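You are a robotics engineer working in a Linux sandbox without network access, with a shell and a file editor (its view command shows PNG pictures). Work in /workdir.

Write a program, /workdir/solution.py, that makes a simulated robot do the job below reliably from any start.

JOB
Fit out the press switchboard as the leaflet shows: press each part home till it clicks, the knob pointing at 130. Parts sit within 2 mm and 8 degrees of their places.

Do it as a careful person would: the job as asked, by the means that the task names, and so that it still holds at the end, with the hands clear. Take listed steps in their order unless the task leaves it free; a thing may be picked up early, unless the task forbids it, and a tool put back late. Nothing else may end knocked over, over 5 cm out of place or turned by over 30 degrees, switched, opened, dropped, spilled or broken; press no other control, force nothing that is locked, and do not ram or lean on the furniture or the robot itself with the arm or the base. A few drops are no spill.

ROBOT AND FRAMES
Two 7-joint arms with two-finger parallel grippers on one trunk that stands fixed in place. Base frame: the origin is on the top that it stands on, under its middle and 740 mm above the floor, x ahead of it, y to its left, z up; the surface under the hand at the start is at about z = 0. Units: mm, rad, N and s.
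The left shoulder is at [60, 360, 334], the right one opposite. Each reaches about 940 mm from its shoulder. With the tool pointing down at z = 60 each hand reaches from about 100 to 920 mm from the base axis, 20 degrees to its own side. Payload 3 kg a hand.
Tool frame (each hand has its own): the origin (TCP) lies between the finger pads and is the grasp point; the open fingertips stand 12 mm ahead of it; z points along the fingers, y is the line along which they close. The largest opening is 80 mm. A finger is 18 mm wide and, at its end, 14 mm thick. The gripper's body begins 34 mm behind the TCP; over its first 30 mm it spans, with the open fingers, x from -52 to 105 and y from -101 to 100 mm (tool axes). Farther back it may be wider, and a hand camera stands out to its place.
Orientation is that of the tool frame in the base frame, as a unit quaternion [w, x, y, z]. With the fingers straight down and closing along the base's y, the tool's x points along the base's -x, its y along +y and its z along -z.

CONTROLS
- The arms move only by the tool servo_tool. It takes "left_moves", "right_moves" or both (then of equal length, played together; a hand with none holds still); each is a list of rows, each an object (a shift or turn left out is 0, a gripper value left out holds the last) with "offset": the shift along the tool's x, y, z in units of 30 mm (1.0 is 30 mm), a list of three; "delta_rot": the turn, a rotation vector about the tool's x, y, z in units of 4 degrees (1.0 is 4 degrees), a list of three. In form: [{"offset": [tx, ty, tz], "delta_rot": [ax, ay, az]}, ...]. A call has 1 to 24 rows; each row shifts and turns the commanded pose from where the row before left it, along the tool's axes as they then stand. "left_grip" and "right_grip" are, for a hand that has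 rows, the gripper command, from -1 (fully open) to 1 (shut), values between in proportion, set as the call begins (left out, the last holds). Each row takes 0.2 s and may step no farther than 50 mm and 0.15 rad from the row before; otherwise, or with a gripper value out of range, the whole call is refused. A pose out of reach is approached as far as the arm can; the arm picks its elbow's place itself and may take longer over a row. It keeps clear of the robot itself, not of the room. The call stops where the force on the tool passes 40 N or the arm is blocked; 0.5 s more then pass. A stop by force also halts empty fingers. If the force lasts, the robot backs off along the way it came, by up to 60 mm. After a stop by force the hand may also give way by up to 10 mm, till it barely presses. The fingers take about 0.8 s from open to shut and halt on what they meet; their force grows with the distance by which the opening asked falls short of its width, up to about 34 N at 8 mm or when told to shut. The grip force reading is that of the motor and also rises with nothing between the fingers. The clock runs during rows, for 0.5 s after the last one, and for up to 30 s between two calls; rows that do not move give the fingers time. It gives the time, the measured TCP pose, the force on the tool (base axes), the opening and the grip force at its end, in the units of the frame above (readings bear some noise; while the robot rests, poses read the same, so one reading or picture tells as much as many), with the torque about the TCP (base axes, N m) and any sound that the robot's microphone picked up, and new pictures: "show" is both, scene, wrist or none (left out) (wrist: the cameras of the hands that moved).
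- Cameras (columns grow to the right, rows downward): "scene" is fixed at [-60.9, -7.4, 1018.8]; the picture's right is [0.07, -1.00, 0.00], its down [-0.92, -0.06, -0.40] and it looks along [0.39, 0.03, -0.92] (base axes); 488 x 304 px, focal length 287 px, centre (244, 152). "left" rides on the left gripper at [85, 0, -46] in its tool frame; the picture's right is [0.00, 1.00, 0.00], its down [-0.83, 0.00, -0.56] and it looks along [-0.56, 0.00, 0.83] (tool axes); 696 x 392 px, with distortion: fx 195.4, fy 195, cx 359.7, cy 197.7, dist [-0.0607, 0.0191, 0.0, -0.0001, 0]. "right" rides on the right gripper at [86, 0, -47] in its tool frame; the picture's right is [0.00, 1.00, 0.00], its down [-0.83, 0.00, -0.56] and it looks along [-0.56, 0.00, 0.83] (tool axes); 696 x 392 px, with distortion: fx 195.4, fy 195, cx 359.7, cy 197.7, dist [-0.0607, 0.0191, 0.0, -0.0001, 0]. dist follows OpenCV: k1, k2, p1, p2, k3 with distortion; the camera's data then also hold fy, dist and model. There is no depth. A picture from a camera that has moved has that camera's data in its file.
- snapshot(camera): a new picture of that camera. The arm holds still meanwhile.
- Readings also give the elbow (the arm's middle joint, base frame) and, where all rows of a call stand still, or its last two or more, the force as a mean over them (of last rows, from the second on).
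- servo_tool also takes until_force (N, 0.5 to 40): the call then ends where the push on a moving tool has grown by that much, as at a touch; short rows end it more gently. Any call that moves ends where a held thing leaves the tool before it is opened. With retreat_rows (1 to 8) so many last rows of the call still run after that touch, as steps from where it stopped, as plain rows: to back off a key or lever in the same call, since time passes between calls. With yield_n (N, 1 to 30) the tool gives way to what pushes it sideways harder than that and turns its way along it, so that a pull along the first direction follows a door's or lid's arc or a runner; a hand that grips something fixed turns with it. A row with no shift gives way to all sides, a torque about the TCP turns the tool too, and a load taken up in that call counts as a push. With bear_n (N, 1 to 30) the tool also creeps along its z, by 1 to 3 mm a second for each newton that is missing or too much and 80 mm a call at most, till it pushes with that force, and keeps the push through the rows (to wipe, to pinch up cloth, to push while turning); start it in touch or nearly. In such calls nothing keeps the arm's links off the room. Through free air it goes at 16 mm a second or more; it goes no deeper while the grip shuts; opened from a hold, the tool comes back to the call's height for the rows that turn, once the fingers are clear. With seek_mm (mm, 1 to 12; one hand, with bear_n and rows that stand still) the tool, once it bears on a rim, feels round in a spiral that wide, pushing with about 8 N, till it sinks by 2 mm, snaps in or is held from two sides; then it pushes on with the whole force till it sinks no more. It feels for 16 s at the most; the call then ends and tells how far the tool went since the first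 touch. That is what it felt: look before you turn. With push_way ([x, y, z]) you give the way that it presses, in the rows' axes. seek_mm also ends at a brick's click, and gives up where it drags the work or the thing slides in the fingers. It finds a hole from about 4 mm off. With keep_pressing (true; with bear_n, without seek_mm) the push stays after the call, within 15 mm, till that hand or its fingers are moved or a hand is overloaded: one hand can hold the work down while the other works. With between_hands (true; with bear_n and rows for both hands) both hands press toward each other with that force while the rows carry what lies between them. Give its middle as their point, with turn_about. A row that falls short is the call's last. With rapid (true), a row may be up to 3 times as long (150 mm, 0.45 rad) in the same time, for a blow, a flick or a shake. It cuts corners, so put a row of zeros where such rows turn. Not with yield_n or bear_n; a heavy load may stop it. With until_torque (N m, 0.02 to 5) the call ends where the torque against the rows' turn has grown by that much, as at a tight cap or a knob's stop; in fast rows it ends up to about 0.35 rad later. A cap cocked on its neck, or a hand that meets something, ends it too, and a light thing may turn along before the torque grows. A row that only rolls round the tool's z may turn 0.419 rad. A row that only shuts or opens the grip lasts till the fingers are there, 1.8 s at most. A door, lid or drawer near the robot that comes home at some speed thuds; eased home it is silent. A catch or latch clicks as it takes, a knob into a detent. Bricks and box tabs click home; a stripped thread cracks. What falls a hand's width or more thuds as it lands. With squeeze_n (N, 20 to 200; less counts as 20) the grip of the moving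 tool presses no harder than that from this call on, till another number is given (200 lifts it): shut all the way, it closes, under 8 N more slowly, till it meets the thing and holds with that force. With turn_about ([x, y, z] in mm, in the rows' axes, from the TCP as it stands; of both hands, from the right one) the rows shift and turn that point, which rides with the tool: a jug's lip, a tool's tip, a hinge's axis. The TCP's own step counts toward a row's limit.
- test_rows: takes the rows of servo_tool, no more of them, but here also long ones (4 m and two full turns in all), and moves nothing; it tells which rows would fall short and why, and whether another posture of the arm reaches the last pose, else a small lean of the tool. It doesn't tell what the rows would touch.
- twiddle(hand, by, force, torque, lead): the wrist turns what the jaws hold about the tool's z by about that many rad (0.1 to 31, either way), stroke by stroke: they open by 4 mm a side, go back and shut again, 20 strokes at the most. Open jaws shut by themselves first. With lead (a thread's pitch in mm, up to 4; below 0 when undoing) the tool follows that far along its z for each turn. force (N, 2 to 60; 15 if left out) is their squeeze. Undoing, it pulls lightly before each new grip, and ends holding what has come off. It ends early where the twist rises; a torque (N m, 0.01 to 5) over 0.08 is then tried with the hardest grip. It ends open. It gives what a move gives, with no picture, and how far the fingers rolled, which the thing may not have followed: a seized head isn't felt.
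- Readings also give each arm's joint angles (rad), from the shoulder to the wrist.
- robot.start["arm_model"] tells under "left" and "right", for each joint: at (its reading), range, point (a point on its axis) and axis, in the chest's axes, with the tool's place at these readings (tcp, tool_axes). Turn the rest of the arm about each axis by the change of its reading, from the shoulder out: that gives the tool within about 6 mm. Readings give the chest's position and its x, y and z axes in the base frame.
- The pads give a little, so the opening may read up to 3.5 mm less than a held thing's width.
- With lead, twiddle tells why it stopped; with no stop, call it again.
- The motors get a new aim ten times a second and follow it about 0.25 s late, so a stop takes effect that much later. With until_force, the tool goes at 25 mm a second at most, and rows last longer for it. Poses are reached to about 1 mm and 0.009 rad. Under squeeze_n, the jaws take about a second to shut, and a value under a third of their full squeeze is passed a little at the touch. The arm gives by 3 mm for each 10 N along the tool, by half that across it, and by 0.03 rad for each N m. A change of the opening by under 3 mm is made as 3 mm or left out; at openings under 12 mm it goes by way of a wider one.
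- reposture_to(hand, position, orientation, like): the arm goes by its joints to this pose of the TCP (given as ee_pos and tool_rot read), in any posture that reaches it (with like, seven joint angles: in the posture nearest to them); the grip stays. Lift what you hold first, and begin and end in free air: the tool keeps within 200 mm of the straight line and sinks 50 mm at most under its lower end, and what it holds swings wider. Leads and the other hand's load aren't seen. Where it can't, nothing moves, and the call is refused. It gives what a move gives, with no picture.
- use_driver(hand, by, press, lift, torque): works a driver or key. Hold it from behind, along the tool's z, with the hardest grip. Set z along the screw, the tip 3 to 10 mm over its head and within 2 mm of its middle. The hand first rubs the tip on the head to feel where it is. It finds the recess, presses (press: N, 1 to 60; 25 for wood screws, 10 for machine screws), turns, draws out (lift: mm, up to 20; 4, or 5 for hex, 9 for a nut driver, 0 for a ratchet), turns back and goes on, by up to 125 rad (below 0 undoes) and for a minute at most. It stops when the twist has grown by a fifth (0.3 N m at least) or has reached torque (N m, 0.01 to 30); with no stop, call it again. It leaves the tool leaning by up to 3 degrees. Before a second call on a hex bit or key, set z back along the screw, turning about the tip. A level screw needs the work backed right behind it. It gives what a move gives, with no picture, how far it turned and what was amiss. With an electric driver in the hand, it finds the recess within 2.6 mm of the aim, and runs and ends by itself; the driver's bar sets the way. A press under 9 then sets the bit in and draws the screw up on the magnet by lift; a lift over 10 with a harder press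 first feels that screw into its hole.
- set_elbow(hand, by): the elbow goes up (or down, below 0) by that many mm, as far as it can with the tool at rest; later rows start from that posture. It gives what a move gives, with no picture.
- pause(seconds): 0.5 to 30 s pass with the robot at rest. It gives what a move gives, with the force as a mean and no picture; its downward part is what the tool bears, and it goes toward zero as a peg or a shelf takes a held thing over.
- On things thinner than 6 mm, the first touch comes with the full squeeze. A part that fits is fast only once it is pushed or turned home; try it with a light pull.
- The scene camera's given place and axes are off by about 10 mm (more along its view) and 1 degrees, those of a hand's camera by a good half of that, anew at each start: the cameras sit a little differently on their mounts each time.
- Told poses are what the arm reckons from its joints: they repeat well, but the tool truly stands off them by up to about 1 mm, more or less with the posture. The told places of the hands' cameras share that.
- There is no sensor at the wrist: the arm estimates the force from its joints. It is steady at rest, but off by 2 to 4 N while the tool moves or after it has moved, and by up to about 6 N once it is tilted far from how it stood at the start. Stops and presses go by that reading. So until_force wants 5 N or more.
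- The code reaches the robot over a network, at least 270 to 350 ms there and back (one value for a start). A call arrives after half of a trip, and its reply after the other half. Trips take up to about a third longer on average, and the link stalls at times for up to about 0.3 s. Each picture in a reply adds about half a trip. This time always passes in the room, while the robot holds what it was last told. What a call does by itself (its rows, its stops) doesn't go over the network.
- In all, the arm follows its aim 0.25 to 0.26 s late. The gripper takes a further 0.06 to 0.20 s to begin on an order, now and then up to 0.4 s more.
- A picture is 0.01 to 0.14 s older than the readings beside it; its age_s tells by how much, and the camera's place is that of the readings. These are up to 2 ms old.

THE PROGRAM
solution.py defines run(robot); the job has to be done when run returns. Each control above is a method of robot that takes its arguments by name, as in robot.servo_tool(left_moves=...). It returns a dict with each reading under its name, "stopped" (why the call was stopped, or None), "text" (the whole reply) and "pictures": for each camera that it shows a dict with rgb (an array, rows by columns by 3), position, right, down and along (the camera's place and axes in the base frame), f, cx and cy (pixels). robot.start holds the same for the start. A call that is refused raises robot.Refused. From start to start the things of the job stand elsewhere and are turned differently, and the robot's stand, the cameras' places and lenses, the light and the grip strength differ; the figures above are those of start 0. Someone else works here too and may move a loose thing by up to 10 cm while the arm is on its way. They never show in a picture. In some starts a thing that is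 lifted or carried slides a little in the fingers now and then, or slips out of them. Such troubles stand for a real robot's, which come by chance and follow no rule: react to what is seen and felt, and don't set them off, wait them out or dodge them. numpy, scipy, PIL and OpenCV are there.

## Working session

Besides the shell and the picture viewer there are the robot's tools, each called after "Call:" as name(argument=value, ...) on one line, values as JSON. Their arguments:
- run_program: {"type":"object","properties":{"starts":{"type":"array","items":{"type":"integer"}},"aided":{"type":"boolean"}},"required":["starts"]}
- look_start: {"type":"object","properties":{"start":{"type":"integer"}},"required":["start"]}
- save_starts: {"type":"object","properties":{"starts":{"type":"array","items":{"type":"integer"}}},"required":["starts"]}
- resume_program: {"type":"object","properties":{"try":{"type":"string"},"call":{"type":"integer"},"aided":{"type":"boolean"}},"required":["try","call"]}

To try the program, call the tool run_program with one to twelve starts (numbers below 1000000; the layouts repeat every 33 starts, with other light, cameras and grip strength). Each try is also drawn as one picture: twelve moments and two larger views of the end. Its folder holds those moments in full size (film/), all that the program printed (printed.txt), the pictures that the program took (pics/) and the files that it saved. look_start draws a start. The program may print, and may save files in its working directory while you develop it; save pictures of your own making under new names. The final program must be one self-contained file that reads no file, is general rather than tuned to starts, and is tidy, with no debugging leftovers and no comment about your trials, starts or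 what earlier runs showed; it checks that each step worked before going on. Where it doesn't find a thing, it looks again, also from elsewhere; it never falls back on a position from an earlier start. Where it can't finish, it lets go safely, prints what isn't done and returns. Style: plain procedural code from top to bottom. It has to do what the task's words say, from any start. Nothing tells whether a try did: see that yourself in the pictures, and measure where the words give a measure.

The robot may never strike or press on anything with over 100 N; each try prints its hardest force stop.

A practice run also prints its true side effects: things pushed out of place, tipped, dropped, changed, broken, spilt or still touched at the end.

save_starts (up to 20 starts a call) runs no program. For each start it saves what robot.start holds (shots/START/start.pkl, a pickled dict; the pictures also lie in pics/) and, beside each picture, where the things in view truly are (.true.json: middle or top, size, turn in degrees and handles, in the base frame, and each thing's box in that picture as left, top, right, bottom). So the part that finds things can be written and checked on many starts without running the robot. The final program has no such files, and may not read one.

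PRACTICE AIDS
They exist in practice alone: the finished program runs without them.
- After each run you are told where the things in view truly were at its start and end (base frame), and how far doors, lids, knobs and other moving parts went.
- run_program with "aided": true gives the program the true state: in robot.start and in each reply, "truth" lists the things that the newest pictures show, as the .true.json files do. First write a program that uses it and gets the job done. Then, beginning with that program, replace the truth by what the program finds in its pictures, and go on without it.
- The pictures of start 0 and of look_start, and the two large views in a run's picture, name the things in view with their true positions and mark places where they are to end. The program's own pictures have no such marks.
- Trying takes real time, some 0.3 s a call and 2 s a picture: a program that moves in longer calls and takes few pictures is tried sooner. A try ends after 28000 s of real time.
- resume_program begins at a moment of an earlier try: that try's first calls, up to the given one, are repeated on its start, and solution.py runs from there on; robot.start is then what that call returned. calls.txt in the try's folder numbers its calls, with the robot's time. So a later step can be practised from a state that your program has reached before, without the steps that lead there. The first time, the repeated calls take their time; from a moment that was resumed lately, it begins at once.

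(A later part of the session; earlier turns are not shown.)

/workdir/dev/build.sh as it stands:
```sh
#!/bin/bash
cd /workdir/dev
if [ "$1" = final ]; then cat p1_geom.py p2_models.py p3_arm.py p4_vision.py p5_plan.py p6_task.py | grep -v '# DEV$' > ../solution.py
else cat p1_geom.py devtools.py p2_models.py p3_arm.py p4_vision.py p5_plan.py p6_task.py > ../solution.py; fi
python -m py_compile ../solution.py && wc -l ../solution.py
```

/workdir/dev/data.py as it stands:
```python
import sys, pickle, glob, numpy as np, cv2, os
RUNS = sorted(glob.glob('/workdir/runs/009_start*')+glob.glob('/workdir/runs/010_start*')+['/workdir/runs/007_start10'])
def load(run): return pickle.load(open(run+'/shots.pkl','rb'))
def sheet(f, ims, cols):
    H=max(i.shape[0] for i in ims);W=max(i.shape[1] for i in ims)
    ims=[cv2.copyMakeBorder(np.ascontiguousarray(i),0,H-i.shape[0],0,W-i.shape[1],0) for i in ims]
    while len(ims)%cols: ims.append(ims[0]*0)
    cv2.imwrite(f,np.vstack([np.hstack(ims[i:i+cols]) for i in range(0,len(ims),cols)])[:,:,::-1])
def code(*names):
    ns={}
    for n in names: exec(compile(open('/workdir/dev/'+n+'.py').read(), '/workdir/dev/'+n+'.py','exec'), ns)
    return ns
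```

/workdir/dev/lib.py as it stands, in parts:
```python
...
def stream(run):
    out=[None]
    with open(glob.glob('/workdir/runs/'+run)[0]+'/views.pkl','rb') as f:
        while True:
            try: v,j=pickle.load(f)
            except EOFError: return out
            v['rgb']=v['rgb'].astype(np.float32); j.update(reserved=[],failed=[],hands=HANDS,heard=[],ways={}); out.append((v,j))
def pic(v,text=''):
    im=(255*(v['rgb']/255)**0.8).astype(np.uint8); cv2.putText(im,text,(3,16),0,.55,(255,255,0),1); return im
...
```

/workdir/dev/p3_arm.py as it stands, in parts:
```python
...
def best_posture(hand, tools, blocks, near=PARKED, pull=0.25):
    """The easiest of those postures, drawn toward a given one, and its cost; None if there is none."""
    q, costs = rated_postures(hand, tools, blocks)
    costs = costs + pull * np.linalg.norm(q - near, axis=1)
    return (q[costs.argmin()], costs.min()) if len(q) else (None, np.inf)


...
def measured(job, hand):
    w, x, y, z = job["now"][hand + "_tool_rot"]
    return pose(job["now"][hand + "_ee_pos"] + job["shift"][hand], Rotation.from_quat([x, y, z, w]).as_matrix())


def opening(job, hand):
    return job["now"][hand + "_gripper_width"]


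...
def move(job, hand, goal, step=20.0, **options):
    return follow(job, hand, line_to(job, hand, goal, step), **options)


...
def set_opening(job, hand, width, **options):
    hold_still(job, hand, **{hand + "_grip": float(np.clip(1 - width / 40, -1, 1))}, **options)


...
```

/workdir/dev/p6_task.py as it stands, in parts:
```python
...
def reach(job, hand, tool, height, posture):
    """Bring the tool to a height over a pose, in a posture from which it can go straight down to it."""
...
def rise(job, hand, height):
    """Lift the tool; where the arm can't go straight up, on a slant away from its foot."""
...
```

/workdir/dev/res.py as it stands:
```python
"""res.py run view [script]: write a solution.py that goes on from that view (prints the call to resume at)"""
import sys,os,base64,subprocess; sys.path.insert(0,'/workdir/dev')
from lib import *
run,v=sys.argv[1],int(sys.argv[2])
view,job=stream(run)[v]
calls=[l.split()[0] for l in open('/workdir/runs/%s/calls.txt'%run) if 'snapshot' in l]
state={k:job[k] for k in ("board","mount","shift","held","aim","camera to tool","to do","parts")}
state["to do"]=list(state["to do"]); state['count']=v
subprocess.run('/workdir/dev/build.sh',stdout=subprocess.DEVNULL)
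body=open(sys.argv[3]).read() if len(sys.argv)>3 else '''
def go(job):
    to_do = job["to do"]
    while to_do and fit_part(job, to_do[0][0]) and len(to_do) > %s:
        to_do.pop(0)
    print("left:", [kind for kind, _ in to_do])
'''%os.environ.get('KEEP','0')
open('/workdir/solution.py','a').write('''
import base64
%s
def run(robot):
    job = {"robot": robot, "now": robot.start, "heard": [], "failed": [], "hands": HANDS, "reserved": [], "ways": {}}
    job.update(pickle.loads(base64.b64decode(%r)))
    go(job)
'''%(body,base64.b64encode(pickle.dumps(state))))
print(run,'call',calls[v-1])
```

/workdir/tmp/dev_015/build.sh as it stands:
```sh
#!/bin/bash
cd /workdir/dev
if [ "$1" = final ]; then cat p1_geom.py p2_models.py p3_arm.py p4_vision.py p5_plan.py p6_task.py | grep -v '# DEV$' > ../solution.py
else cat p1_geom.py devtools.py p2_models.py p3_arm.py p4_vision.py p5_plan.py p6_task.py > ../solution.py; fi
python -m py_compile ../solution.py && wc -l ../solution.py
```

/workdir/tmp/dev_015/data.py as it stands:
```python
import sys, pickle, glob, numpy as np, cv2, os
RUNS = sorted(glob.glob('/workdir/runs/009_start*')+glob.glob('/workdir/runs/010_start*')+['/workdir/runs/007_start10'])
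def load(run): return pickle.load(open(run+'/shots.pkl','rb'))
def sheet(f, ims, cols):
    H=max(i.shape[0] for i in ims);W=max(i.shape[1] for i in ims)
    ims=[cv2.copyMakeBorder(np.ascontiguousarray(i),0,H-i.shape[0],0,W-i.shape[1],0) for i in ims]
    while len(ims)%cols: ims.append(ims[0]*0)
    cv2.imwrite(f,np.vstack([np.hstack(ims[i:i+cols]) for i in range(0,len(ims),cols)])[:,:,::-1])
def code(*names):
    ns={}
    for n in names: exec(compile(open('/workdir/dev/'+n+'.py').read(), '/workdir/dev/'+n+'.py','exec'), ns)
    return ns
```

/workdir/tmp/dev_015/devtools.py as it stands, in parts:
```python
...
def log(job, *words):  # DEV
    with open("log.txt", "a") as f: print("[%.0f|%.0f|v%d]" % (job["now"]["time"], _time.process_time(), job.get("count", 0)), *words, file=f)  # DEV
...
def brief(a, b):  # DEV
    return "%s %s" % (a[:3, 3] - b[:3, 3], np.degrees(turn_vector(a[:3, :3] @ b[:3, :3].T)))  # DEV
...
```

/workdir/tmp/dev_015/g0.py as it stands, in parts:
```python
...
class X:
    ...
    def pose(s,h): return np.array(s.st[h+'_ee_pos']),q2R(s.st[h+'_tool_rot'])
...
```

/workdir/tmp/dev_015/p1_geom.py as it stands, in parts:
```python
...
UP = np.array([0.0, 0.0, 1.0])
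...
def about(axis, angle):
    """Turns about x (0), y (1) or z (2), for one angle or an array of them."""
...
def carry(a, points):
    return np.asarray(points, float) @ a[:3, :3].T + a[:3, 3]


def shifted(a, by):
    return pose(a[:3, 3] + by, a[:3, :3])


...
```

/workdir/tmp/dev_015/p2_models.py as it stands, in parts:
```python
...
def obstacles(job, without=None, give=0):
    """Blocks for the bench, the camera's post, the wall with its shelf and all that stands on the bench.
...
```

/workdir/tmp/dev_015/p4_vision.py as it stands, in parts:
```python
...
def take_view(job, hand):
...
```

```bash
cd /workdir; cat dev/p4_vision.py
```

```text
# ---------------------------------------------------------------- pictures

TONES = {"panel": (1.66, 0, 0.03), "white": (1.78, 0, 0.02), "label": (1.7, 0.02, 0.04), "mat": (1.49, -0.27, 0),
         "wood": (1.57, 0.28, 0.04), "brown": (1.44, 0.3, -0.03), "brass": (1.5, 0.65, 0.3), "hole": (1.05, 0.08, 0),
         "orange": (1.49, 0.87, 0.14), "blue": (1.5, -0.62, -0.05), "red": (1.4, 0.88, -0.48), "hand": (1.6, 0, 0),
         "green": (1.42, -0.25, 0.7), "black": (1.25, 0, 0), "face": (1.42, 0, 0), "yellow": (1.55, 1.0, 0.55)}
# Gloss fades a colour along a curve in the plane of the two hue axes.
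HUES = {"mat": [(-0.33, 0), (-0.17, 0)], "wood": [(0.17, 0.03), (0.3, 0.02), (0.42, 0.09)],
        "grey": [(-0.02, 0.01), (0.02, 0.04)], "cloth": [(-0.22, -0.1), (-0.4, -0.15)],
        "orange": [(0.3, -0.09), (0.65, 0.03), (1.4, 0.4)], "yellow": [(0.42, 0.2), (1.4, 0.85)],
        "red": [(0.2, -0.2), (0.9, -0.5), (1.3, -0.45)], "green": [(-0.12, 0.25), (-0.2, 0.6), (-0.5, 1.0)],
        "blue": [(-0.47, -0.07), (-1.0, 0)]}
TAKEN_FOR = {"grey": ("panel", "white", "black", "face", "hole", "brown"), "orange": ("brown",), "yellow": ("brass",)}
TONE_AXES = np.array([[0.12, 0.12, 0.12], [0.7, 0, -0.7], [-0.5, 1, -0.5]], np.float32).T
TABLE = box(780, 1600, -30, 0, "wood", (-25, 270))
FINGER = [solid(lattice((-9, 9), (0, 14), (-6, 12)), "hand"),
          solid(np.vstack([lattice((-9.5, 9.5), (0, 15), [-6]), lattice((-10.5, 10.5), (12, 26), [-25])]), "hand"),
          solid(np.vstack([lattice((-11, 11), (12, 27), [-25]), lattice((-11, 11), (0, 27), [-36])]), "hand")]
PALM = box(38, 206, -115, -32, "hand")


def tone(rgb):
    """Brightness (given little weight), red against blue and green against both, on a log scale."""
    return np.log(np.asarray(rgb, np.float32) + 8) @ TONE_AXES


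def told_camera(picture):
    axes = np.column_stack([picture["right"], picture["down"], picture["along"]])
    return pose(picture["position"], turn(turn_vector(axes)))


def take_view(job, hand):
    picture = job["robot"].snapshot(camera=hand)["pictures"][hand]
    told = shifted(told_camera(picture), job["shift"][hand])
    view = {"hand": hand, "rgb": picture["rgb"].astype(np.float32), "told": told, "tool": told @ job["camera to tool"][hand],
            "width": opening(job, hand), "bend": picture["dist"][:2],
            "focal": np.array([picture["f"], picture["fy"]]), "centre": np.array([picture["cx"], picture["cy"]])}
    keep_view(job, view)  # DEV
    return view


def camera_of(job, view):
    return view["told"] @ job["mount"][view["hand"]]


def bend(view, flat):
    square = np.minimum((flat * flat).sum(-1, keepdims=True), 6)
    return 1 + view["bend"][0] * square + view["bend"][1] * square * square


def project(view, camera, points):
    local = (np.asarray(points, float) - camera[:3, 3]) @ camera[:3, :3]
    flat = local[..., :2] / np.maximum(local[..., 2:], 1)
    return flat * bend(view, flat) * view["focal"] + view["centre"]


def rays_through(view, camera, pixels):
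    flat = seen = (pixels - view["centre"]) / view["focal"]
    for _ in range(6):
        flat = seen / bend(view, flat)
    return unit(np.concatenate([flat, np.ones_like(flat[..., :1])], -1)) @ camera[:3, :3].T


def in_picture(view, pixels, margin=2):
    return np.all((pixels > margin) & (pixels < np.array(view["rgb"].shape[1::-1]) - 1 - margin), axis=-1)


def sample(image, pixels):
    return cv2.remap(image, np.clip(pixels, -9, 9999).astype(np.float32), None, cv2.INTER_LINEAR,
                     borderMode=cv2.BORDER_REPLICATE)


def hand_in(view):
    """The solids of the hand that carries the camera."""
    return [([PALM], view["tool"])] + [
        (FINGER, view["tool"] @ pose([0, side * view["width"] / 2, 0], about(2, (side < 0) * np.pi))) for side in (-1, 1)]


def cast(groups, eye, rays):
    """For each ray, the distance to the first solid that it meets and that solid's number (-1 for none)."""
    depth, hit, first = np.full(len(rays), np.inf), np.full(len(rays), -1), 0
    for shapes, frame in groups:
        start, ways = (eye - frame[:3, 3]) @ frame[:3, :3], rays @ frame[:3, :3]
        towards = np.array([shape["middle"] for shape in shapes]) - start
        spare = (towards ** 2).sum(1) - [shape["radius"] ** 2 for shape in shapes]
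        close = np.maximum(towards @ ways.T, 0) ** 2 > spare[:, None]
        for k in np.nonzero(close.any(1))[0]:
            which, planes = np.nonzero(close[k])[0], shapes[k]["planes"]
            rate = planes[:, :3] @ ways[which].T + 1e-12
            reach = -(planes[:, :3] @ start + planes[:, 3])[:, None] / rate
            enter, leave = np.where(rate < 0, reach, -np.inf).max(0), np.where(rate > 0, reach, np.inf).min(0)
            nearer = (enter < leave) & (enter > 0) & (enter < depth[which])
            depth[which[nearer]], hit[which[nearer]] = enter[nearer], first + k
        first += len(shapes)
    return depth, hit


# ---------------------------------------------------------------- fitting shapes to edges

def outline(view, camera, shapes, frame, others, spacing):
    """Points on the visible outlines of some solids, with the change of tone that is expected across them."""
    found = []
    for number, shape in enumerate(shapes):
        points = carry(frame, shape["points"])
        local = (points - camera[:3, 3]) @ camera[:3, :3]
        if local[:, 2].min() < 10:
            continue
        flat = local[:, :2] / local[:, 2:] * view["focal"]
        order = cv2.convexHull(flat.astype(np.float32), returnPoints=False)[:, 0]
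        order = np.append(order, order[0])
        run = np.append(0, np.cumsum(np.linalg.norm(np.diff(flat[order], axis=0), axis=1)))
        count = int(np.clip(run[-1] / spacing, 8, 120))
        marks = (np.arange(count) + 0.5) * run[-1] / count
        side = np.searchsorted(run, marks) - 1
        share = ((marks - run[side]) / (run[side + 1] - run[side]))[:, None]
        a, b = points[order[side]], points[order[side + 1]]
        found.append(np.column_stack([a + (b - a) * share, unit(b - a), np.full((count, 2), (number, run[-1] / count))]))
    found = np.vstack(found) if found else np.zeros((0, 8))
    points, number = found[:, :3], found[:, 6].astype(int)
    pixels = project(view, camera, points)
    normals = unit(project(view, camera, points + 0.05 * found[:, 3:6]) - pixels)[:, ::-1] * [1, -1]
    groups = [(shapes, frame)] + hand_in(view) + others
    colours = np.array([shape["colour"] for solids, _ in groups for shape in solids] + ["wood"])
    probes = pixels + normals * np.array([-0.6, 1.2, -3.5, 3.5])[:, None, None]
    depth, hit = (v.reshape(4, -1) for v in cast(groups, camera[:3, 3], rays_through(view, camera, probes).reshape(-1, 3)))
    distance = np.linalg.norm(points - camera[:3, 3], axis=1)
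    covered = (colours[hit] == "hand") & (depth < distance + 3)
    keep = (hit[0] == number) & (colours[hit[1]] != colours[number]) & ~covered.any(0) & in_picture(view, pixels, 4)
    keep &= (depth[1] > distance - 4) & (colours[hit[1]] != "hand")
    tones = np.array([TONES[colour] for colour in colours])
    behind = tones[hit[1]]
    if len(points):
        behind = np.where(hit[1][:, None] < 0, tone(sample(view["rgb"], (pixels + 6 * normals)[None])[0]), behind)
    return {"points": points[keep], "pixels": pixels[keep], "normals": normals[keep], "number": number[keep],
            "length": found[keep, 7], "change": (tones[number] - behind)[keep]}


def find_edges(view, edge, reach):
    """How far out along each normal the expected edge is found, and how clearly (0 to 1)."""
    steps = np.arange(-2 * reach - 4, 2 * reach + 4.1) / 2
    along = edge["normals"][:, None, ::-1] * [0.7, -0.7]
    places = edge["pixels"][:, None] + edge["normals"][:, None] * steps[:, None]
    profile = (sample(view["rgb"], places + along) + sample(view["rgb"], places - along)) / 2
    tones = tone(profile)
    change, drop = tones[:, :-4] - tones[:, 4:], np.linalg.norm(profile[:, :-4] - profile[:, 4:], axis=2)
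    size = np.linalg.norm(change, axis=2)
    likeness = np.maximum((change * unit(edge["change"])[:, None]).sum(2) / (size + 1e-6), 0)
    peak = (drop[:, 1:-1] >= drop[:, :-2]) & (drop[:, 1:-1] >= drop[:, 2:])
    clear = (likeness * size / (size + 0.04 + 0.1 * np.linalg.norm(edge["change"], axis=1)[:, None]))[:, 1:-1] * peak
    best = (clear * np.exp(-0.35 * (steps[3:-3] / reach) ** 2)).argmax(1)
    before, at, after = np.take_along_axis(drop, best[:, None] + np.arange(3), 1).T
    fine = np.clip((after - before) / np.maximum(2 * (2 * at - before - after), 1e-3), -0.5, 0.5)
    return steps[3:-3][best] + fine / 2, clear[np.arange(len(best)), best]


def fit(job, views, shapes, frame, others, reaches, spread=np.diag([30, 30, 30, 1, 1, 1]), prior=None, calibrate=False):
    """Move some solids onto their edges in the views, searching so many pixels wide in each round.

    The pose is drawn toward the prior; the columns of spread are the shifts and turns by which it may be off.
    With calibrate, the camera's mount is corrected too. Returns the pose, the share of the outline that
    was found and the evidence for the fit.
    """
    prior = frame if prior is None else prior
    slips = np.zeros((len(views), 3))
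    size = 12 + 3 * len(views)
    for reach in reaches:
        rows, errors, clarity, lengths = [np.zeros((0, size))], [[]], [[]], [[]]
        for k, view in enumerate(views):
            camera = shifted(camera_of(job, view), slips[k])
            edge = outline(view, camera, shapes, frame, others, 2 + reach / 3)
            if not len(edge["points"]):
                continue
            offset, clear = find_edges(view, edge, reach)
            moved = project(view, camera, edge["points"][:, None] + 0.1 * np.eye(3)) - edge["pixels"][:, None]
            slope = (moved * edge["normals"][:, None]).sum(2) / 0.1
            row = np.zeros((len(offset), size))
            row[:, :3], row[:, 3:6] = slope, np.cross(edge["points"] - frame[:3, 3], slope)
            if calibrate:
                row[:, 6:9] = -slope @ camera[:3, :3]
                row[:, 9:12] = -np.cross(edge["points"] - camera[:3, 3], slope) @ camera[:3, :3]
            row[:, 12 + 3 * k:15 + 3 * k] = -slope
            for pile, values in ((rows, row), (errors, offset), (clarity, clear), (lengths, edge["length"])):
                pile.append(values)
        rows, errors, clarity, lengths = (np.concatenate(pile) for pile in (rows, errors, clarity, lengths))
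        mount = job["mount"][views[0]["hand"]]
        ties = np.diag([0] * 6 + [1 / 7, 1 / 7, 1 / 14, 80, 80, 80] + [1 / 0.4] * slips.size)
        ties[:6, :6] = np.linalg.inv(spread)
        strayed = ties @ np.concatenate([frame[:3, 3] - prior[:3, 3], turn_vector(frame[:3, :3] @ prior[:3, :3].T),
                                         mount[:3, 3], turn_vector(mount[:3, :3]), slips.ravel()])
        change = np.zeros(size)
        for tolerance in np.maximum(reach * np.array([0.6, 0.4, 0.3, 0.2, 0.15]), 0.5):
            weight = lengths * clarity / (1 + ((errors - rows @ change) / tolerance) ** 2) ** 2
            change = np.linalg.solve(rows.T @ (rows * weight[:, None]) + ties.T @ ties,
                                     rows.T @ (errors * weight) - ties.T @ strayed)
        frame = nudged(frame, change[:6], frame[:3, 3])
        slips += change[12:].reshape(-1, 3)
        if calibrate:
            job["mount"][views[0]["hand"]] = mount @ pose(change[6:9], turn(change[9:12]))
    agreed = clarity * np.exp(-((errors - rows @ change) / 1.0) ** 2)
    return frame, (agreed * lengths).sum() / (lengths.sum() + 20), ((agreed - 0.3) * lengths).sum()


# ---------------------------------------------------------------- the switchboard

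def spot_board(job, view):
    """The switchboard's rough pose, by matching its look from above to a picture, and how well it matches."""
    grid = lattice(np.arange(-120, 121, 4), np.arange(-168, 169, 4), [0]).reshape(61, 85, 3)
    shapes = SWITCHBOARD + UNDERLAY + [TABLE]
    eye = np.array([0, 0, 1e4])
    hit = cast([(shapes, pose())], eye, unit(grid.reshape(-1, 3) - eye))[1]
    pattern = np.array([TONES[shape["colour"]] for shape in shapes], np.float32)[hit].reshape(grid.shape)
    tones, camera = tone(cv2.GaussianBlur(view["rgb"], (0, 0), 1)), camera_of(job, view)
    steps = np.arange(-640, 641, 4.0)
    field = np.stack([*np.meshgrid(steps, steps, indexing="ij"), np.zeros((len(steps),) * 2)], -1)
    found = []
    for yaw in np.radians(np.arange(-40, 41, 2)):
        frame = pose([camera[0, 3], camera[1, 3], PANEL_TOP], about(2, yaw))
        match = cv2.matchTemplate(sample(tones, project(view, camera, carry(frame, field))), pattern, cv2.TM_CCOEFF_NORMED)
        row, column = np.unravel_index(match.argmax(), match.shape)
        found.append((match.max(), pose(carry(frame, field[row + 30, column + 42]) * [1, 1, 0], frame[:3, :3])))
    return max(found, key=lambda entry: entry[0])[::-1]


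# ---------------------------------------------------------------- finding the parts

def bench_of(job):
    """The bench with all that is fixed to it, as groups of solids."""
    return [(SWITCHBOARD + UNDERLAY + [TABLE, LEAFLET], job["board"])]


def scenery(job, without):
    return bench_of(job) + [(SHAPES[part["kind"]], part["pose"]) for part in job["parts"]
                                  if part["pose"] is not None and part is not without]


def seen_at(job, view, pixels, groups):
    """The colour and the place in the switchboard's frame of what the known things would show at some pixels."""
    camera, groups = camera_of(job, view), groups + hand_in(view)
    rays = rays_through(view, camera, pixels)
    depth, hit = cast(groups, camera[:3, 3], rays)
    colours = np.array([shape["colour"] for shapes, _ in groups for shape in shapes] + ["hand"])[hit]
    return colours, carry(inverse(job["board"]), camera[:3, 3] + rays * np.minimum(depth, 5000)[:, None])


def hue_mask(job, view, hues):
    """Where a picture has one of these hues, once its colour cast is taken from the mat, bench and panel."""
    if "hue" not in view:
        tones = tone(cv2.GaussianBlur(view["rgb"], (0, 0), 0.8))
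        pixels = lattice(*(np.arange(4, size, 8) for size in tones.shape[1::-1]))
        colours, places = seen_at(job, view, pixels, bench_of(job))
        plain = np.isin(colours, ("mat", "wood", "panel")) & np.all(np.abs(places[:, :2] - [-30, 0]) < [190, 460], 1)
        columns, rows = pixels[plain].astype(int).T
        if plain.any():
            tones -= np.median(tones[rows, columns] - [TONES[colour] for colour in colours[plain]], axis=0)
        curves = [np.vstack([np.linspace(a, b, 25) for a, b in zip(way, way[1:])]) for way in HUES.values()]
        cells = lattice(np.arange(150), np.arange(150)) / 50 - 1.5
        table = np.argmin([cKDTree(curve).query(cells)[0] for curve in curves], axis=0).reshape(150, 150)
        index = np.clip(np.round((tones[..., 1:] + 1.5) * 50), 0, 149).astype(int)
        view["hue"], view["brightness"] = table[index[..., 0], index[..., 1]], tones[..., 0]
        view["hue"][(view["hue"] == list(HUES).index("cloth")) & (view["brightness"] > 1.5)] = list(HUES).index("blue")
    return np.isin(view["hue"], [list(HUES).index(hue) for hue in hues])


def patches(job, view, part, hues):
    """The pixels of each patch of some hues that no known thing explains."""
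    darkest, brightest = {"fuse": (1.3, 3), "knob": (0, 1.7)}.get(part["kind"], (0, 3))
    mask = hue_mask(job, view, hues) & (view["brightness"] > darkest) & (view["brightness"] < brightest)
    mask = cv2.morphologyEx(mask.astype(np.uint8), cv2.MORPH_OPEN, np.ones((3, 3), np.uint8))
    pixels = np.argwhere(mask)[:, ::-1]
    colours, places = seen_at(job, view, pixels, scenery(job, part))
    known = np.isin(colours, ["hand", "label", *hues, *(colour for hue in hues for colour in TAKEN_FOR.get(hue, ()))])
    known |= np.any(np.abs(places[:, :2] - [-10, 0]) > [340, 620], axis=1)
    mask[pixels[known, 1], pixels[known, 0]] = 0
    pixels = pixels[~known]
    labels = cv2.connectedComponents(cv2.dilate(mask, np.ones((3, 3), np.uint8)))[1][pixels[:, 1], pixels[:, 0]]
    return [pixels[labels == label] for label in np.nonzero(np.bincount(labels) > 14)[0]]


def sightings(job, views, part):
    """Places where the views agree on something of the part's colour and size, each with a score, best first."""
    hue, height, area = LOOKS[part["kind"]]
    found = []
    for number, view in enumerate(views):
        camera = camera_of(job, view)
        for pixels in patches(job, view, part, [hue]):
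            ray, right, down = rays_through(view, camera, pixels.mean(0) + [[0, 0], [1, 0], [0, 1]])
            distance = (camera[2, 3] - height) / max(-ray[2], 0.05)
            misfit = np.log(len(pixels) * np.linalg.norm(np.cross(right - ray, down - ray)) * distance ** 2 / area) / 0.6
            filled = len(pixels) / (np.pi * cv2.minEnclosingCircle(pixels.astype(np.float32))[1] ** 2)
            quality = np.exp(-misfit ** 2 / 2) * min(1, filled / (0.6 if part["kind"] in ROUND else 0.3)) ** 2
            if hue == "grey":
                brightness = np.median(view["brightness"][pixels[:, 1], pixels[:, 0]])
                quality *= (brightness > 1.54) == (part["kind"] == "fuse")
            if quality > 0.1:
                found.append([*(camera[:3, 3] + ray * distance), quality, number])
    found, places = np.array(found).reshape(-1, 5), []
    for place in found[:, :3]:
        votes = np.zeros((len(views), 2))
        for number, view in enumerate(views):
            camera, own = camera_of(job, view), found[found[:, 4] == number]
            pixel = project(view, camera, place[None])
            weight = min(1, 300 / np.linalg.norm(place - camera[:3, 3])) ** 2 * (unit(camera[:3, 3] - place)[2])
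            vote = (own[:, 3] * np.exp(-(np.linalg.norm(own[:, :3] - place, axis=1) / (12 + height)) ** 2)).max(initial=0)
            hidden = seen_at(job, view, pixel, bench_of(job))[0][0] not in ("mat", "wood")
            votes[number] = vote, weight * (vote > 0.1 or (in_picture(view, pixel, 12)[0] and not hidden))
        places.append((votes[:, 0] @ votes[:, 1] / (votes[:, 1].sum() + 0.3), place))
    places.sort(key=lambda entry: -entry[0])
    return [(score, place) for k, (score, place) in enumerate(places)
            if all(np.linalg.norm(place - better) > 32 for _, better in places[:k])]


def touching_planes(job, views, part, place):
    """Planes (normal, offset) through the cameras that touch the part's patch near a place."""
    planes = []
    for view in views:
        camera = camera_of(job, view)
        distance = np.linalg.norm(place - camera[:3, 3])
        ahead = (place - camera[:3, 3]) / distance
        hues = [LOOKS[part["kind"]][0]] + ["yellow"] * ("lamp" in part["kind"])
        rays = [rays_through(view, camera, pixels) for pixels in patches(job, view, part, hues)]
        spreads = [np.linalg.norm(ray - ahead, axis=1) * distance / HULLS[part["kind"]]["radius"] for ray in rays]
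        weights = [np.exp(-spread ** 2).sum() for spread in spreads]
        rays = [ray[spread < 1.5] for ray, spread, weight in zip(rays, spreads, weights) if weight > max(5, max(weights) / 4)]
        rays = np.vstack(rays + [np.zeros((0, 3))])
        if len(rays):
            sides = np.array([turn(ahead * a) @ unit(np.cross(ahead, [1, 0.3, 0])) for a in np.arange(16) * np.pi / 8])
            normals = unit(sides - ((rays @ sides.T) / (rays @ ahead)[:, None]).max(0)[:, None] * ahead)
            planes.append(np.column_stack([normals, normals @ camera[:3, 3]]))
    return planes


def rough_poses(kind, planes, count):
    """Different poses in which the part's coloured body touches the planes best."""
    body = [shape["points"] for shape in SHAPES[kind] if shape["colour"] == SHAPES[kind][0]["colour"] or "lamp" in kind]
    points = solid(np.vstack(body), None)["points"].astype(np.float32)
    heights = np.linspace(-1, 1, 400)
    axes = about(2, np.arange(400) * np.pi * (3 - 5 ** 0.5)) @ about(1, np.arccos(heights))
    spins = about(2, np.zeros(1) if kind in ROUND else np.arange(18) * np.pi / 18)
    rots = (axes[:, None] @ spins).reshape(-1, 3, 3)
    normals = planes[:, :3]
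    room = planes[:, 3] - np.array([((normal @ rots).astype(np.float32) @ points.T).max(1) for normal in normals]).T
    weight = np.ones_like(room)
    for _ in range(5):
        system = np.einsum("rm,mij->rij", weight, normals[:, :, None] * normals[:, None]) + 1e-6 * np.eye(3)
        places = np.linalg.solve(system, ((weight * room) @ normals)[..., None])[..., 0]
        weight = 1 / (1 + ((places @ normals.T - room) / 2) ** 2)
    cost, found = -np.log(weight).sum(1), []
    for _ in range(count):
        best = cost.argmin()
        found.append(pose(places[best], rots[best]))
        for variant in lookalikes(kind, found[-1]):
            alike = (rots * variant[:3, :3]).sum(1)
            cost[alike[:, 2] > 0.93 if kind in ROUND else alike.sum(1) > 2.85] = np.inf
    return found


def lookalikes(kind, at):
    """Poses in which the part's body has the same outline."""
    middle = pose(SHAPES[kind][0]["middle"])
    flips = (0, np.pi) if kind in ("relay", "timer", "knob", "cover") else (0,)
    spins = np.arange(4) * np.pi / 2 if kind == "timer" else (0,) if kind in ROUND else (0, np.pi)
    return [at @ middle @ pose(rot=about(0, flip) @ about(2, spin)) @ inverse(middle) for flip in flips for spin in spins]


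def pointer_turned(job, views, at):
    """The knob's pose, turned about its axis so that its pointer lies on the brightest streak of its top."""
    angles = np.radians(np.arange(0, 360, 2))
    streaks = carry(at, lattice(np.arange(4, 14), (0, -3.2, 3.2), [20]) @ about(2, angles).transpose(0, 2, 1))
    score = np.zeros(len(angles))
    for view in views:
        camera = camera_of(job, view)
        facing = max(0, unit(camera[:3, 3] - carry(at, [0, 0, 20])) @ at[:3, 2])
        values = tone(sample(view["rgb"], project(view, camera, streaks)))[..., 0].reshape(len(angles), -1, 3)
        score += facing * np.median(values[..., 0] - values[..., 1:].max(2), axis=1)
    return at @ pose(rot=about(2, angles[score.argmax()]))


def resting_poses(board, kind, at):
    """The poses in which the part could lie flat where it is, the most alike first."""
    ways, middle = rest_ways(kind, -at[2, :3]), middle_of(kind, at)
    return [laid(kind, at[:3, :3], way, middle, ground_under(board, middle)) for way in ways[np.argsort(ways @ at[2, :3])]]


def settled_fit(job, views, part, at, reaches):
    """A fit of the whole part, held flat on the ground unless the edges show that it leans."""
    kind, others = part["kind"], scenery(job, part)
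    free = fit(job, views, SHAPES[kind], at, others, reaches)
    flat = resting_poses(job["board"], kind, free[0])[0]
    if gap(flat, free[0])[1] > 0.2 or abs(middle_of(kind, flat)[2] - middle_of(kind, free[0])[2]) > 1.9:
        return free
    flat = fit(job, views, SHAPES[kind], flat, others, (2, 2), np.diag([30, 30, 0.5, 0.004, 0.004, 1]))
    return (*flat[:2], max(flat[2], free[2]) + 8) if flat[1] > free[1] - 0.04 else free


def pose_from_views(job, views, part, place, guess=None):
    """The part's pose near a place or a guess, from two or more views, and the share of its outline that they confirm."""
    kind, others = part["kind"], scenery(job, part)
    planes = touching_planes(job, views, part, place)
    starts = rough_poses(kind, np.vstack(planes), 6) if len(planes) > 1 else []
    if kind in ROUND and starts:
        starts += resting_poses(job["board"], kind, starts[0])
    plain = SHAPES[kind][:{"relay": 1, "timer": 1, "knob": 3}.get(kind)]
    rough = [fit(job, views, plain, at, others, (5, 3, 2)) for at in starts]
    if guess is not None:
        rough.append(fit(job, views, plain, guess, others, (10, 7, 5, 3, 2)))
    if not rough:
        return None, 0
    rough.sort(key=lambda result: -result[2])
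    options = [at for result in rough[:5 if kind == "knob" else 1] for at in lookalikes(kind, result[0])]
    if kind == "knob":
        options = [pointer_turned(job, views, at) for at in options]
    if kind in ("fuse", "cover"):
        options = [max(options, key=lambda at: at[2, 2])]
    results = sorted((settled_fit(job, views, part, at, (2, 2)) for at in options), key=lambda result: -result[2])
    job["dev"] = [round(r[2]) for r in results if r is results[0] or gap(r[0], results[0][0])[1] > 0.4]  # DEV
    return results[0][:2]
```

```bash
cd /workdir; export OMP_NUM_THREADS=1 OPENBLAS_NUM_THREADS=1; cat > tmp/a.py <<'E'
import sys; sys.path.insert(0,'/workdir/dev')
from lib import *
S=stream('023_start22'); T=stream('023_start1')
ims=[pic(S[v][0],'22 v%d'%v) for v in (42,43,44)]+[pic(T[72][0],'1 v72')]
cv2.imwrite('tmp/o.png',np.vstack([np.hstack(ims[:2]),np.hstack(ims[2:])])[...,::-1])
E
python tmp/a.py; grep pushed runs/023_start22/log.txt | sed 's/.*went since/went since/' | cut -c1-300
```

```text
went since the first touch: [0.1, -0.4, -1.4] / chest position: [-0.1, -0.0, 334.0] / chest axes: [[1.0, 0.0, 0.0001], [0.0, 1.0, -0.0001], [-0.0001, 0.0001, 1.0]]
went since the first touch: [1.4, -4.8, -9.0] / chest position: [-0.1, -0.0, 334.0] / chest axes: [[1.0, 0.0, 0.0], [0.0, 1.0, 0.0], [0.0, 0.0, 1.0]] / stopped in row 10 (right hand): it sank and bears again, or is held from two sides; the commanded pose is now the measured one
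```

View /workdir/tmp/o.png

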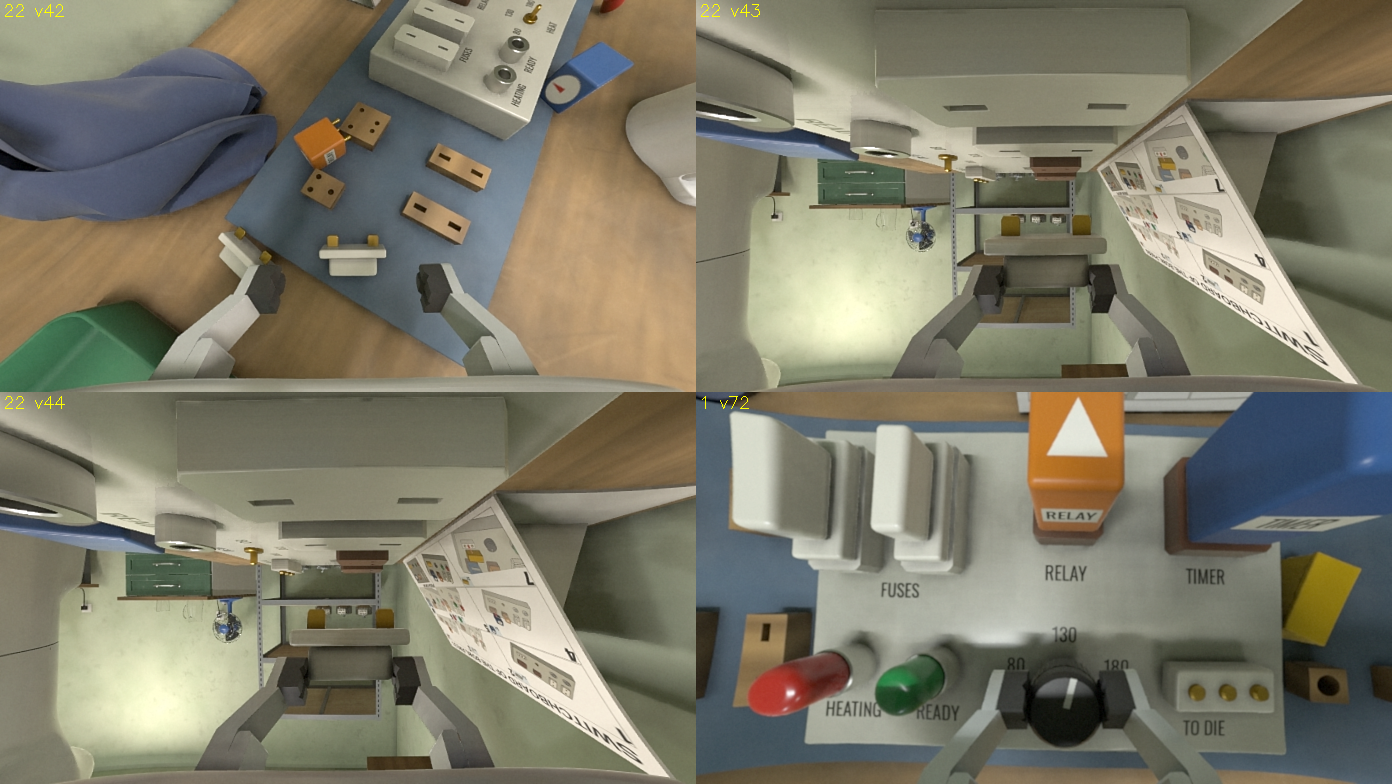

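```bash
cd /workdir; export OMP_NUM_THREADS=1 OPENBLAS_NUM_THREADS=1; cat tmp/ih5.py | head -60; grep -n "v7[0-2]" runs/023_start1/log.txt | sed 's/array(//g' | cut -c1-200 | tail -12
```

```text
import sys; sys.path.insert(0,'/workdir/dev')
from lib import *
from multiprocessing import Pool
C=pickle.load(open('/workdir/tmp/inhand.pkl','rb'))
src=open('/workdir/dev/p4_vision.py').read()
src=src[src.index('def find_edges'):src.index('def fit(')]
old=NS['find_edges']
exec(src.replace('(size + 1e-6), 0)','(size + 1e-6), 0.6)'),NS); free=NS['find_edges']
def one(k):
    run,v,kind,r0,r,true,tip,view,job=C[k]; rng=np.random.default_rng(k); out=[]
    R=view['tool'][:3,:3]; err=lambda x:np.linalg.norm((R@(carry(inverse(view['tool'])@x,tip)-true))[:2])
    others=scenery(job,None)
    for slid in (0,1):
        a=rng.uniform(-1,1)+np.pi/2; d=rng.uniform(4,8)
        rr=nudged(r0,-slid*np.array([d*np.cos(a),0,d*np.sin(a),0,rng.uniform(-.12,.12),0]),np.zeros(3))
        at=view['tool']@rr
        for fe in (old,free):
            NS['find_edges']=fe
            f,sh,ev=fit(job,[view],SHAPES[kind],at,others,(3,2,2),np.kron(np.eye(2),R)*[.7,.8,.7,.005,.01,.005])
            W=[]
            for x,z in itertools.product((-6,0,6),(-6,0,6)):
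                W.append(fit(job,[view],SHAPES[kind],shifted(at,R@[x,0,z]),others,(6,4,2,2),np.kron(np.eye(2),R)*[4,.8,4,.005,.03,.005],at))
            w=max(W,key=lambda t:t[2]-0.1*gap(t[0],at)[0]**2)
            out.append([err(at),sh,ev,err(w[0]),w[1],w[2]])
    return out
O=np.array(Pool(2).map(one,range(len(C)))); np.save('/workdir/tmp/ih5.npy',O)
for fe in (0,1):
    for margin in (-1,0.05,0.1,0.15,0.2,0.25,9):
        s=''
        for slid in (0,1):
            o=O[:,2*slid+fe]; use=(o[:,4]>o[:,1]+margin)&(o[:,4]>.36); e=np.where(use,o[:,3],o[:,0])
            s+=' | used %2d  >3.5: %2d  mean %.1f'%(use.sum(),(e>3.5).sum(),e.mean())
        print('free' if fe else 'polar',margin,s)
152:[885|85|v70]   gripped 31.0 32.0 [1.8, 0.0, -0.6]
153:[886|85|v70]   lifted [-0.  -0.2 14. ] [0.2 0.1 0.1] None [2.2, -0.2, -1.1]
154:[888|86|v70]   carry False [[490.0, 67.0, 396.0], [317.0, -29.0, 117.0]]
155:[894|86|v71]   in hand 0.31 12 
156:[894|86|v71]   board 0.54 [-0.3 -0.2  0. ] [-0.1  0.  -0. ]
157:[897|86|v72]   pointer [(-83, np.float64(5.9)), (-41, np.float64(-12.0))] 0.19
158:[900|86|v72]   at lead [-0.4  0.1 -0.1] [ 0.1 -0.   0. ] None
159:[903|86|v72]   pushed [-0.9 -0.4  3.8] [ 0.1 -0.5  0.2] [] stopped in row 10 (right hand): it sank and bears again, or is held from two sides; the commanded pose is now the measured one  turn abou
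160:[916|86|v72]   touched [-0.1  0.5  0.4] [-0.2 -0.1 -0. ] [] [0.1, -0.7, 0.9]
161:[919|86|v72]     heard snap press_home seat_part
162:[919|86|v72]   pressed [-0.1  0.7 -0.7] [-0.2 -0.   0.2] ['snap'] None [-1.9, -5.6, 18.7]
163:[920|88|v72] plans cover ['left w59 cost 1.3 b8>b8 az-1']
```

```bash
cd /workdir; cat > tmp/clk.py <<'E'
import glob,re,collections
C=collections.defaultdict(list)
for f in glob.glob('/workdir/runs/023_*/log.txt')+glob.glob('/workdir/runs/019_*/log.txt'):
    kind=None
    for l in open(f):
        m=re.search(r'plans (\w+( lamp)?)',l)
        if m: kind=m.group(1)
        m=re.search(r'  pushed \[(.*?)\] \[.*?\] (\[.*?\])',l)
        if m:
            v=[float(x) for x in m.group(1).split()]
            C[kind].append('%.0f/%.0f%s'%((v[0]**2+v[1]**2)**.5,v[2],'*' if 'snap' in m.group(2) else ''))
for k,v in C.items(): print(k,' '.join(v))
E
python tmp/clk.py; tail -3 runs/023_start1/calls.txt | cut -c1-200; grep -n "" runs/023_start1/calls.txt | sed -n '1,3p' | cut -c1-200
```

```text
fuse 1/2 1/5 1/3 2/5 1/3 1/3 1/3 2/3 1/4 1/3 1/3 0/2 1/10 5/1 1/4 1/4 3/2 3/4 1/3 2/6 3/3 1/2 3/6 1/1 1/2 1/5 1/2 1/5 0/4 1/4 2/3 1/3 2/1 3/4 4/4 1/5 1/1 3/2 1/4 1/6 1/5 1/4 6/8 1/7 0/4 1/0 0/6
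relay 2/3 2/4 1/3 2/2 1/1* 2/3 2/2 1/3 6/8 6/8 1/5 0/2 1/5 0/3 4/2 2/3 2/2 1/4 2/6 5/6 2/1
timer 3/5 3/2 1/4 2/2 3/2 1/1* 1/3 1/4 1/4 0/5 3/2 2/5 0/4 2/2 2/5 2/2 2/5 1/4 1/4 1/4
red lamp 1/0* 0/1 1/1* 1/0* 2/0 1/2 1/-0* 2/0* 1/1 1/1 1/2* 1/1* 2/-2 2/0* 2/3* 2/0* 1/-1* 0/2 1/0*
green lamp 1/2 1/2* 2/1* 2/4* 4/2* 2/0* 1/1* 2/4 1/6 1/5* 2/2 2/1* 2/2 2/-0 1/2 0/1 1/2* 0/4 1/1
knob 1/1 1/1 0/1 1/1 1/1 1/1 1/1 0/1 2/2 0/1 0/2 1/1 0/-0* 1/4 1/1 0/0* 1/1 0/0* 1/1 1/2 1/2 0/1 1/-1* 2/2 1/2 1/2 1/2 3/14 1/1 1/2 1/24 1/1 1/1 1/1* 1/1 1/1 1/-2 2/1
cover 1/1 1/1 0/1 1/1 9/14 1/1 0/1 1/0* 1/2 0/2 1/2 4/12 1/1 1/-0* 1/1 1/0 1/3 1/1 1/1 1/2 2/2
523 1082.5 s reposture_to
524 1085.6 s reposture_to
525 1086.7 s reposture_to
1:1 2.0 s servo_tool
2:2 3.9 s servo_tool
3:3 7.3 s reposture_to
```

```bash
cd /workdir; export OMP_NUM_THREADS=1 OPENBLAS_NUM_THREADS=1; cat > tmp/go1.py <<'E'
def go(job):
    part = [p for p in job["parts"] if p["kind"] == "knob"][0]
    hand = "right"
    tool = pose(carry(job["board"], [-52, -10, 70]), about(0, np.pi) @ about(2, np.pi))
    set_opening(job, hand, 45)
    q = best_posture(hand, [shifted(tool, 45 * UP), tool], obstacles(job, part))[0]
    print(reach(job, hand, tool, 45, q))
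    take_view(job, hand)
    move(job, hand, tool, 8, until_force=15)
    set_opening(job, hand, 0, squeeze_n=20)
    print(opening(job, hand))
    take_view(job, hand)
    for k in range(2):
        move(job, hand, pose(tool[:3, 3], about(2, 0.1 * (k + 1)) @ tool[:3, :3]), until_torque=0.15)
        print(brief(measured(job, hand), tool), job["now"]["stopped"], job["now"][hand + "_wrist_torque"], job["heard"])
    set_opening(job, hand, 45)
    rise(job, hand, 45)
    take_view(job, hand)
E
python dev/res.py 023_start1 73 tmp/go1.py; grep -v "still\|carry\|refused\|measured\|sightings\|gripped\|lifted\|at pick\|board" runs/023_start7/log.txt | sed -n '14,200p' | sed 's/array(//g' | grep -v "glide failed" | cut -c1-150 | sed -n '22,75p'
```

```text
023_start1 call 455
[633|85|v55] gave up red lamp 24.2 True [ 233.5 -613.1  119.2] ['snap'] None
[638|85|v55]   laid [-0.1 -0.1  0.8] [-0.1 -0.1  0.1] None
[658|88|v58] plans red lamp ['right w21 cost 5.0 b50>c44 az80']
[693|89|v60]   in hand 0.41 22 
[697|89|v60]   at lead [-0.3 -0.4 -0.2] [-0.1 -0.1  0.2] None
[701|89|v60]     heard snap feel_in seat_part
[704|90|v60] plans green lamp ['right w21 cost 4.9 b46>c48 az81']
[738|91|v62]   in hand 0.37 18 
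[741|91|v62]   at lead [ 0.  -0.1  0.1] [-0.2 -0.   0.1] None
[745|91|v62]     heard snap feel_in seat_part
[748|93|v62] plans knob ['right w32 cost 2.6 b20>b20 az2']
[779|93|v64]   in hand 0.55 78 
[782|93|v65]   pointer [(67, np.float64(0.4)), (67, np.float64(0.4))] 0.52
[784|93|v65]   at lead [-0.3 -0.5  0.6] [-0.2  0.1 -0. ] None
[860|100|v69] plans knob ['right w32 cost 2.5 b19>b20 az2']
[889|100|v71]   in hand 0.52 70 
[892|100|v72]   pointer [(78, np.float64(0.0)), (78, np.float64(0.2))] 0.54
[895|100|v72]   at lead [ 0.7  0.1 -0.2] [ 0.  -0.1  0. ] None
[972|107|v76] plans knob ['right w32 cost 2.6 b19>b20 az7']
[998|107|v78]   in hand 0.52 64 
[1001|107|v79]   pointer [(60, np.float64(-0.4)), (60, np.float64(-0.4))] 0.50
[1003|107|v79]   at lead [ 0.2 -0.3  0.8] [ 0.1 -0.2 -0.1] None
[1070|114|v83] plans knob ['right w32 cost 2.6 b19>b20 az6']
[1096|114|v85]   in hand 0.52 65 
[1099|114|v86]   pointer [(64, np.float64(0.2)), (64, np.float64(0.2))] 0.52
[1102|114|v86]   at lead [ 0.5  0.1 -0.3] [-0.1 -0.1  0.2] None
[1184|120|v90] plans knob ['right w32 cost 2.6 b19>b20 az7']
[1210|121|v92]   in hand 0.51 63 
[1213|121|v93]   pointer [(67, np.float64(0.2)), (67, np.float64(0.2))] 0.52
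[1215|121|v93]   at lead [-0.1 -0.2  0.1] [-0.1 -0.1  0.1] None
[1291|127|v97] plans knob ['right w32 cost 2.5 b19>b20 az5']
[1315|127|v99]   in hand 0.53 69 
[1318|127|v100]   pointer [(61, np.float64(0.4)), (61, np.float64(0.4))] 0.50
[1321|127|v100]   at lead [0.3 0.4 0.4] [ 0.   0.1 -0.1] None
[1396|133|v104] plans knob ['right w32 cost 2.6 b19>b20 az6']
[1422|134|v106]   in hand 0.55 74 
[1425|134|v107]   pointer [(-24, np.float64(-1.2)), (-21, np.float64(-2.0))] 0.20
[1427|134|v107]   at lead [0.1 0.2 0.1] [0.2 0.  0.2] None
[1500|140|v111] plans knob ['right w32 cost 2.6 b19>b20 az7']
[1526|140|v113]   in hand 0.52 66 
[1529|140|v114]   pointer [(55, np.float64(0.1)), (49, np.float64(0.1))] 0.48
[1530|140|v114]   at lead [ 0.1 -0.3  0.1] [-0.2 -0.1 -0. ] None
[1609|146|v118] plans knob ['right w32 cost 2.6 b19>b20 az6']
[1635|146|v120]   in hand 0.52 68 
[1638|147|v121]   pointer [(65, np.float64(0.4)), (64, np.float64(0.4))] 0.52
[1640|147|v121]   at lead [0.2 0.1 0.1] [0.2 0.1 0. ] None
[1713|153|v125] plans knob ['right w32 cost 2.6 b19>b20 az-4']
[1739|153|v127]   in hand 0.54 72 
[1742|153|v128]   pointer [(63, np.float64(-0.6)), (64, np.float64(-0.6))] 0.51
[1744|153|v128]   at lead [ 0.4 -0.2 -0.3] [-0.1 -0.2  0. ] None
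[1819|159|v132] plans knob ['right w32 cost 2.5 b19>b20 az4']
[1844|159|v134]   in hand 0.54 72 
[1847|159|v135]   pointer [(62, np.float64(0.2)), (62, np.float64(0.2))] 0.50
[1849|159|v135]   at lead [-0.   0.4 -0.1] [-0.1  0.2  0.3] None
```

```bash
cd /workdir; grep -v "still\|carry\|measured\|sightings\|gripped\|lifted\|at pick\|board" runs/023_start7/log.txt | sed 's/array(//g' | sed -n '/^\[784/,/^\[860/p' | cut -c1-330 | head -14; grep -h "refused" runs/023_*/log.txt | sed 's/.*\] //' | sed 's/[0-9.-]\+/N/g' | sort | uniq -c | sort -rn | cut -c1-260 | head
```

```text
[784|93|v65]   at lead [-0.3 -0.5  0.6] [-0.2  0.1 -0. ] None
[804|94|v65] refused left [0.62, 0.59, 0.61, 1.71, -0.52, 1.32, -1.31] [0.84, 1.18, 0.81, 0.96, -0.78, 1.26, -1.37] it found no way there; nothing moved
[814|94|v65] glide failed left None [ 2.6 43.3 22.5] [ 4.8 -1.4 -0.3]
[814|94|v65] refused left [0.58, 1.33, 1.31, 1.14, -1.26, 1.53, -1.22] [0.84, 1.18, 0.81, 0.96, -0.78, 1.26, -1.37] it found no way there; nothing moved
[816|94|v65] glide failed left None [11.2 16.5 27.4] [ 0.3 -1.8  0.7]
[816|94|v65] refused left [0.58, 1.33, 1.31, 1.14, -1.26, 1.53, -1.22] [0.84, 1.18, 0.81, 0.96, -0.78, 1.26, -1.37] it found no way there; nothing moved
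[817|94|v65] glide failed left None [12.  16.8 27.4] [ 0.3 -1.8  0.7]
[818|94|v65] refused left [0.58, 1.33, 1.31, 1.14, -1.26, 1.53, -1.22] [0.8, 1.23, 0.92, 0.95, -0.89, 1.3, -1.61] it found no way there; nothing moved
[819|94|v65] glide failed left None [ 8.1 19.6 23.2] [ 1.  -2.2  7.8]
[819|94|v65] refused left [0.58, 1.33, 1.31, 1.14, -1.26, 1.53, -1.22] [0.8, 1.23, 0.92, 0.95, -0.89, 1.3, -1.61] it found no way there; nothing moved
[820|94|v65] glide failed left None [ 8.1 19.6 23.2] [ 1.  -2.2  7.8]
[820|94|v65] refused left [0.58, 1.33, 1.31, 1.14, -1.26, 1.53, -1.22] [0.8, 1.23, 0.92, 0.95, -0.89, 1.3, -1.61] it found no way there; nothing moved
[822|94|v65] glide failed left None [ 8.1 19.6 23.2] [ 1.  -2.2  7.8]
[825|94|v65] refused left [0.72, 0.85, 0.84, 1.05, -0.89, 1.19, -0.36] [0.84, 1.18, 0.8, 0.96, -0.77, 1.26, 0.19] it found no way there; nothing moved
    126 it found no way there; nothing moved
```

Call:
resume_program(try="023_start1", call=455, aided=true)

```text
start 1: the program ran to its end; ended at 967 s after 18 calls; force stops 0; side effects: none; picture: runs/024_start1/film.png
truly, at the start (base frame, mm): fuse carrier middle [386.0, 181.0, 24.0], turned -158.0 degrees; fuse carrier middle [346.0, 313.0, 24.0], turned 126.0 degrees; heater relay middle [253.0, 322.0, 27.0], turned -142.0 degrees; press timer middle [198.0, 191.0, 28.0], turned 180.0 degrees; red pilot lamp middle [312.0, -353.0, 23.0], turned 0.0 degrees; green pilot lamp middle [271.0, -267.0, 23.0], turned 153.0 degrees; heat knob middle [271.0, -431.0, 10.0], turned 129.0 degrees; terminal cover middle [362.0, -207.0, 23.0], turned -24.0 degrees; switchboard leaflet middle [623.0, -196.0, 133.0], turned -88.0 degrees; press switchboard middle [365.0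, -20.0, 41.0], turned -90.0 degrees; electrical parts board middle [365.0, -20.0, 13.0], turned -90.0 degrees; blue work shorts middle [626.0, 319.0, 33.0], its own corners (two of the hem, then the upper outer ends) [[574.0, 328.0, 1.0], [579.0, 211.0, 1.0], [687.0, 197.0, 3.0], [714.0, 346.0, 3.0]], the middle of its top edge [642.0, 241.0, 1.0], 18% lying open
truly, at the end (base frame, mm): fuse carrier middle [405.0, 92.0, 74.0], turned 90.0 degrees; fuse carrier middle [405.0, 42.0, 74.0], turned 90.0 degrees; heater relay middle [410.0, -30.0, 82.0], turned -90.0 degrees; press timer middle [410.0, -112.0, 89.0], turned -90.0 degrees; red pilot lamp middle [317.0, 92.0, 70.0], turned -129.0 degrees; green pilot lamp middle [317.0, 42.0, 70.0], turned -177.0 degrees; heat knob middle [313.0, -30.0, 65.0], turned -103.0 degrees; terminal cover middle [362.0, -207.0, 23.0], turned -24.0 degrees; press switchboard middle [365.0, -20.0, 41.0], turned -90.0 degrees; electrical parts board middle [365.0, -20.0, 13.0], turned -90.0 degrees; switchboard leaflet middle [623.0, -196.0, 133.0], turned -88.0 degrees
True
30.7
[ 0.4 -0.6  0.8] [0. 0. 1.] stopped in row 1 (right hand): the torque grew by the amount asked; the commanded pose is now the measured one [0.13, 0.28, 0.09] []
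[ 0.4 -0.6  0.8] [0.  0.  2.1] stopped in row 2 (right hand): the torque grew by the amount asked; the commanded pose is now the measured one [0.07, 0.13, 0.07] []
```

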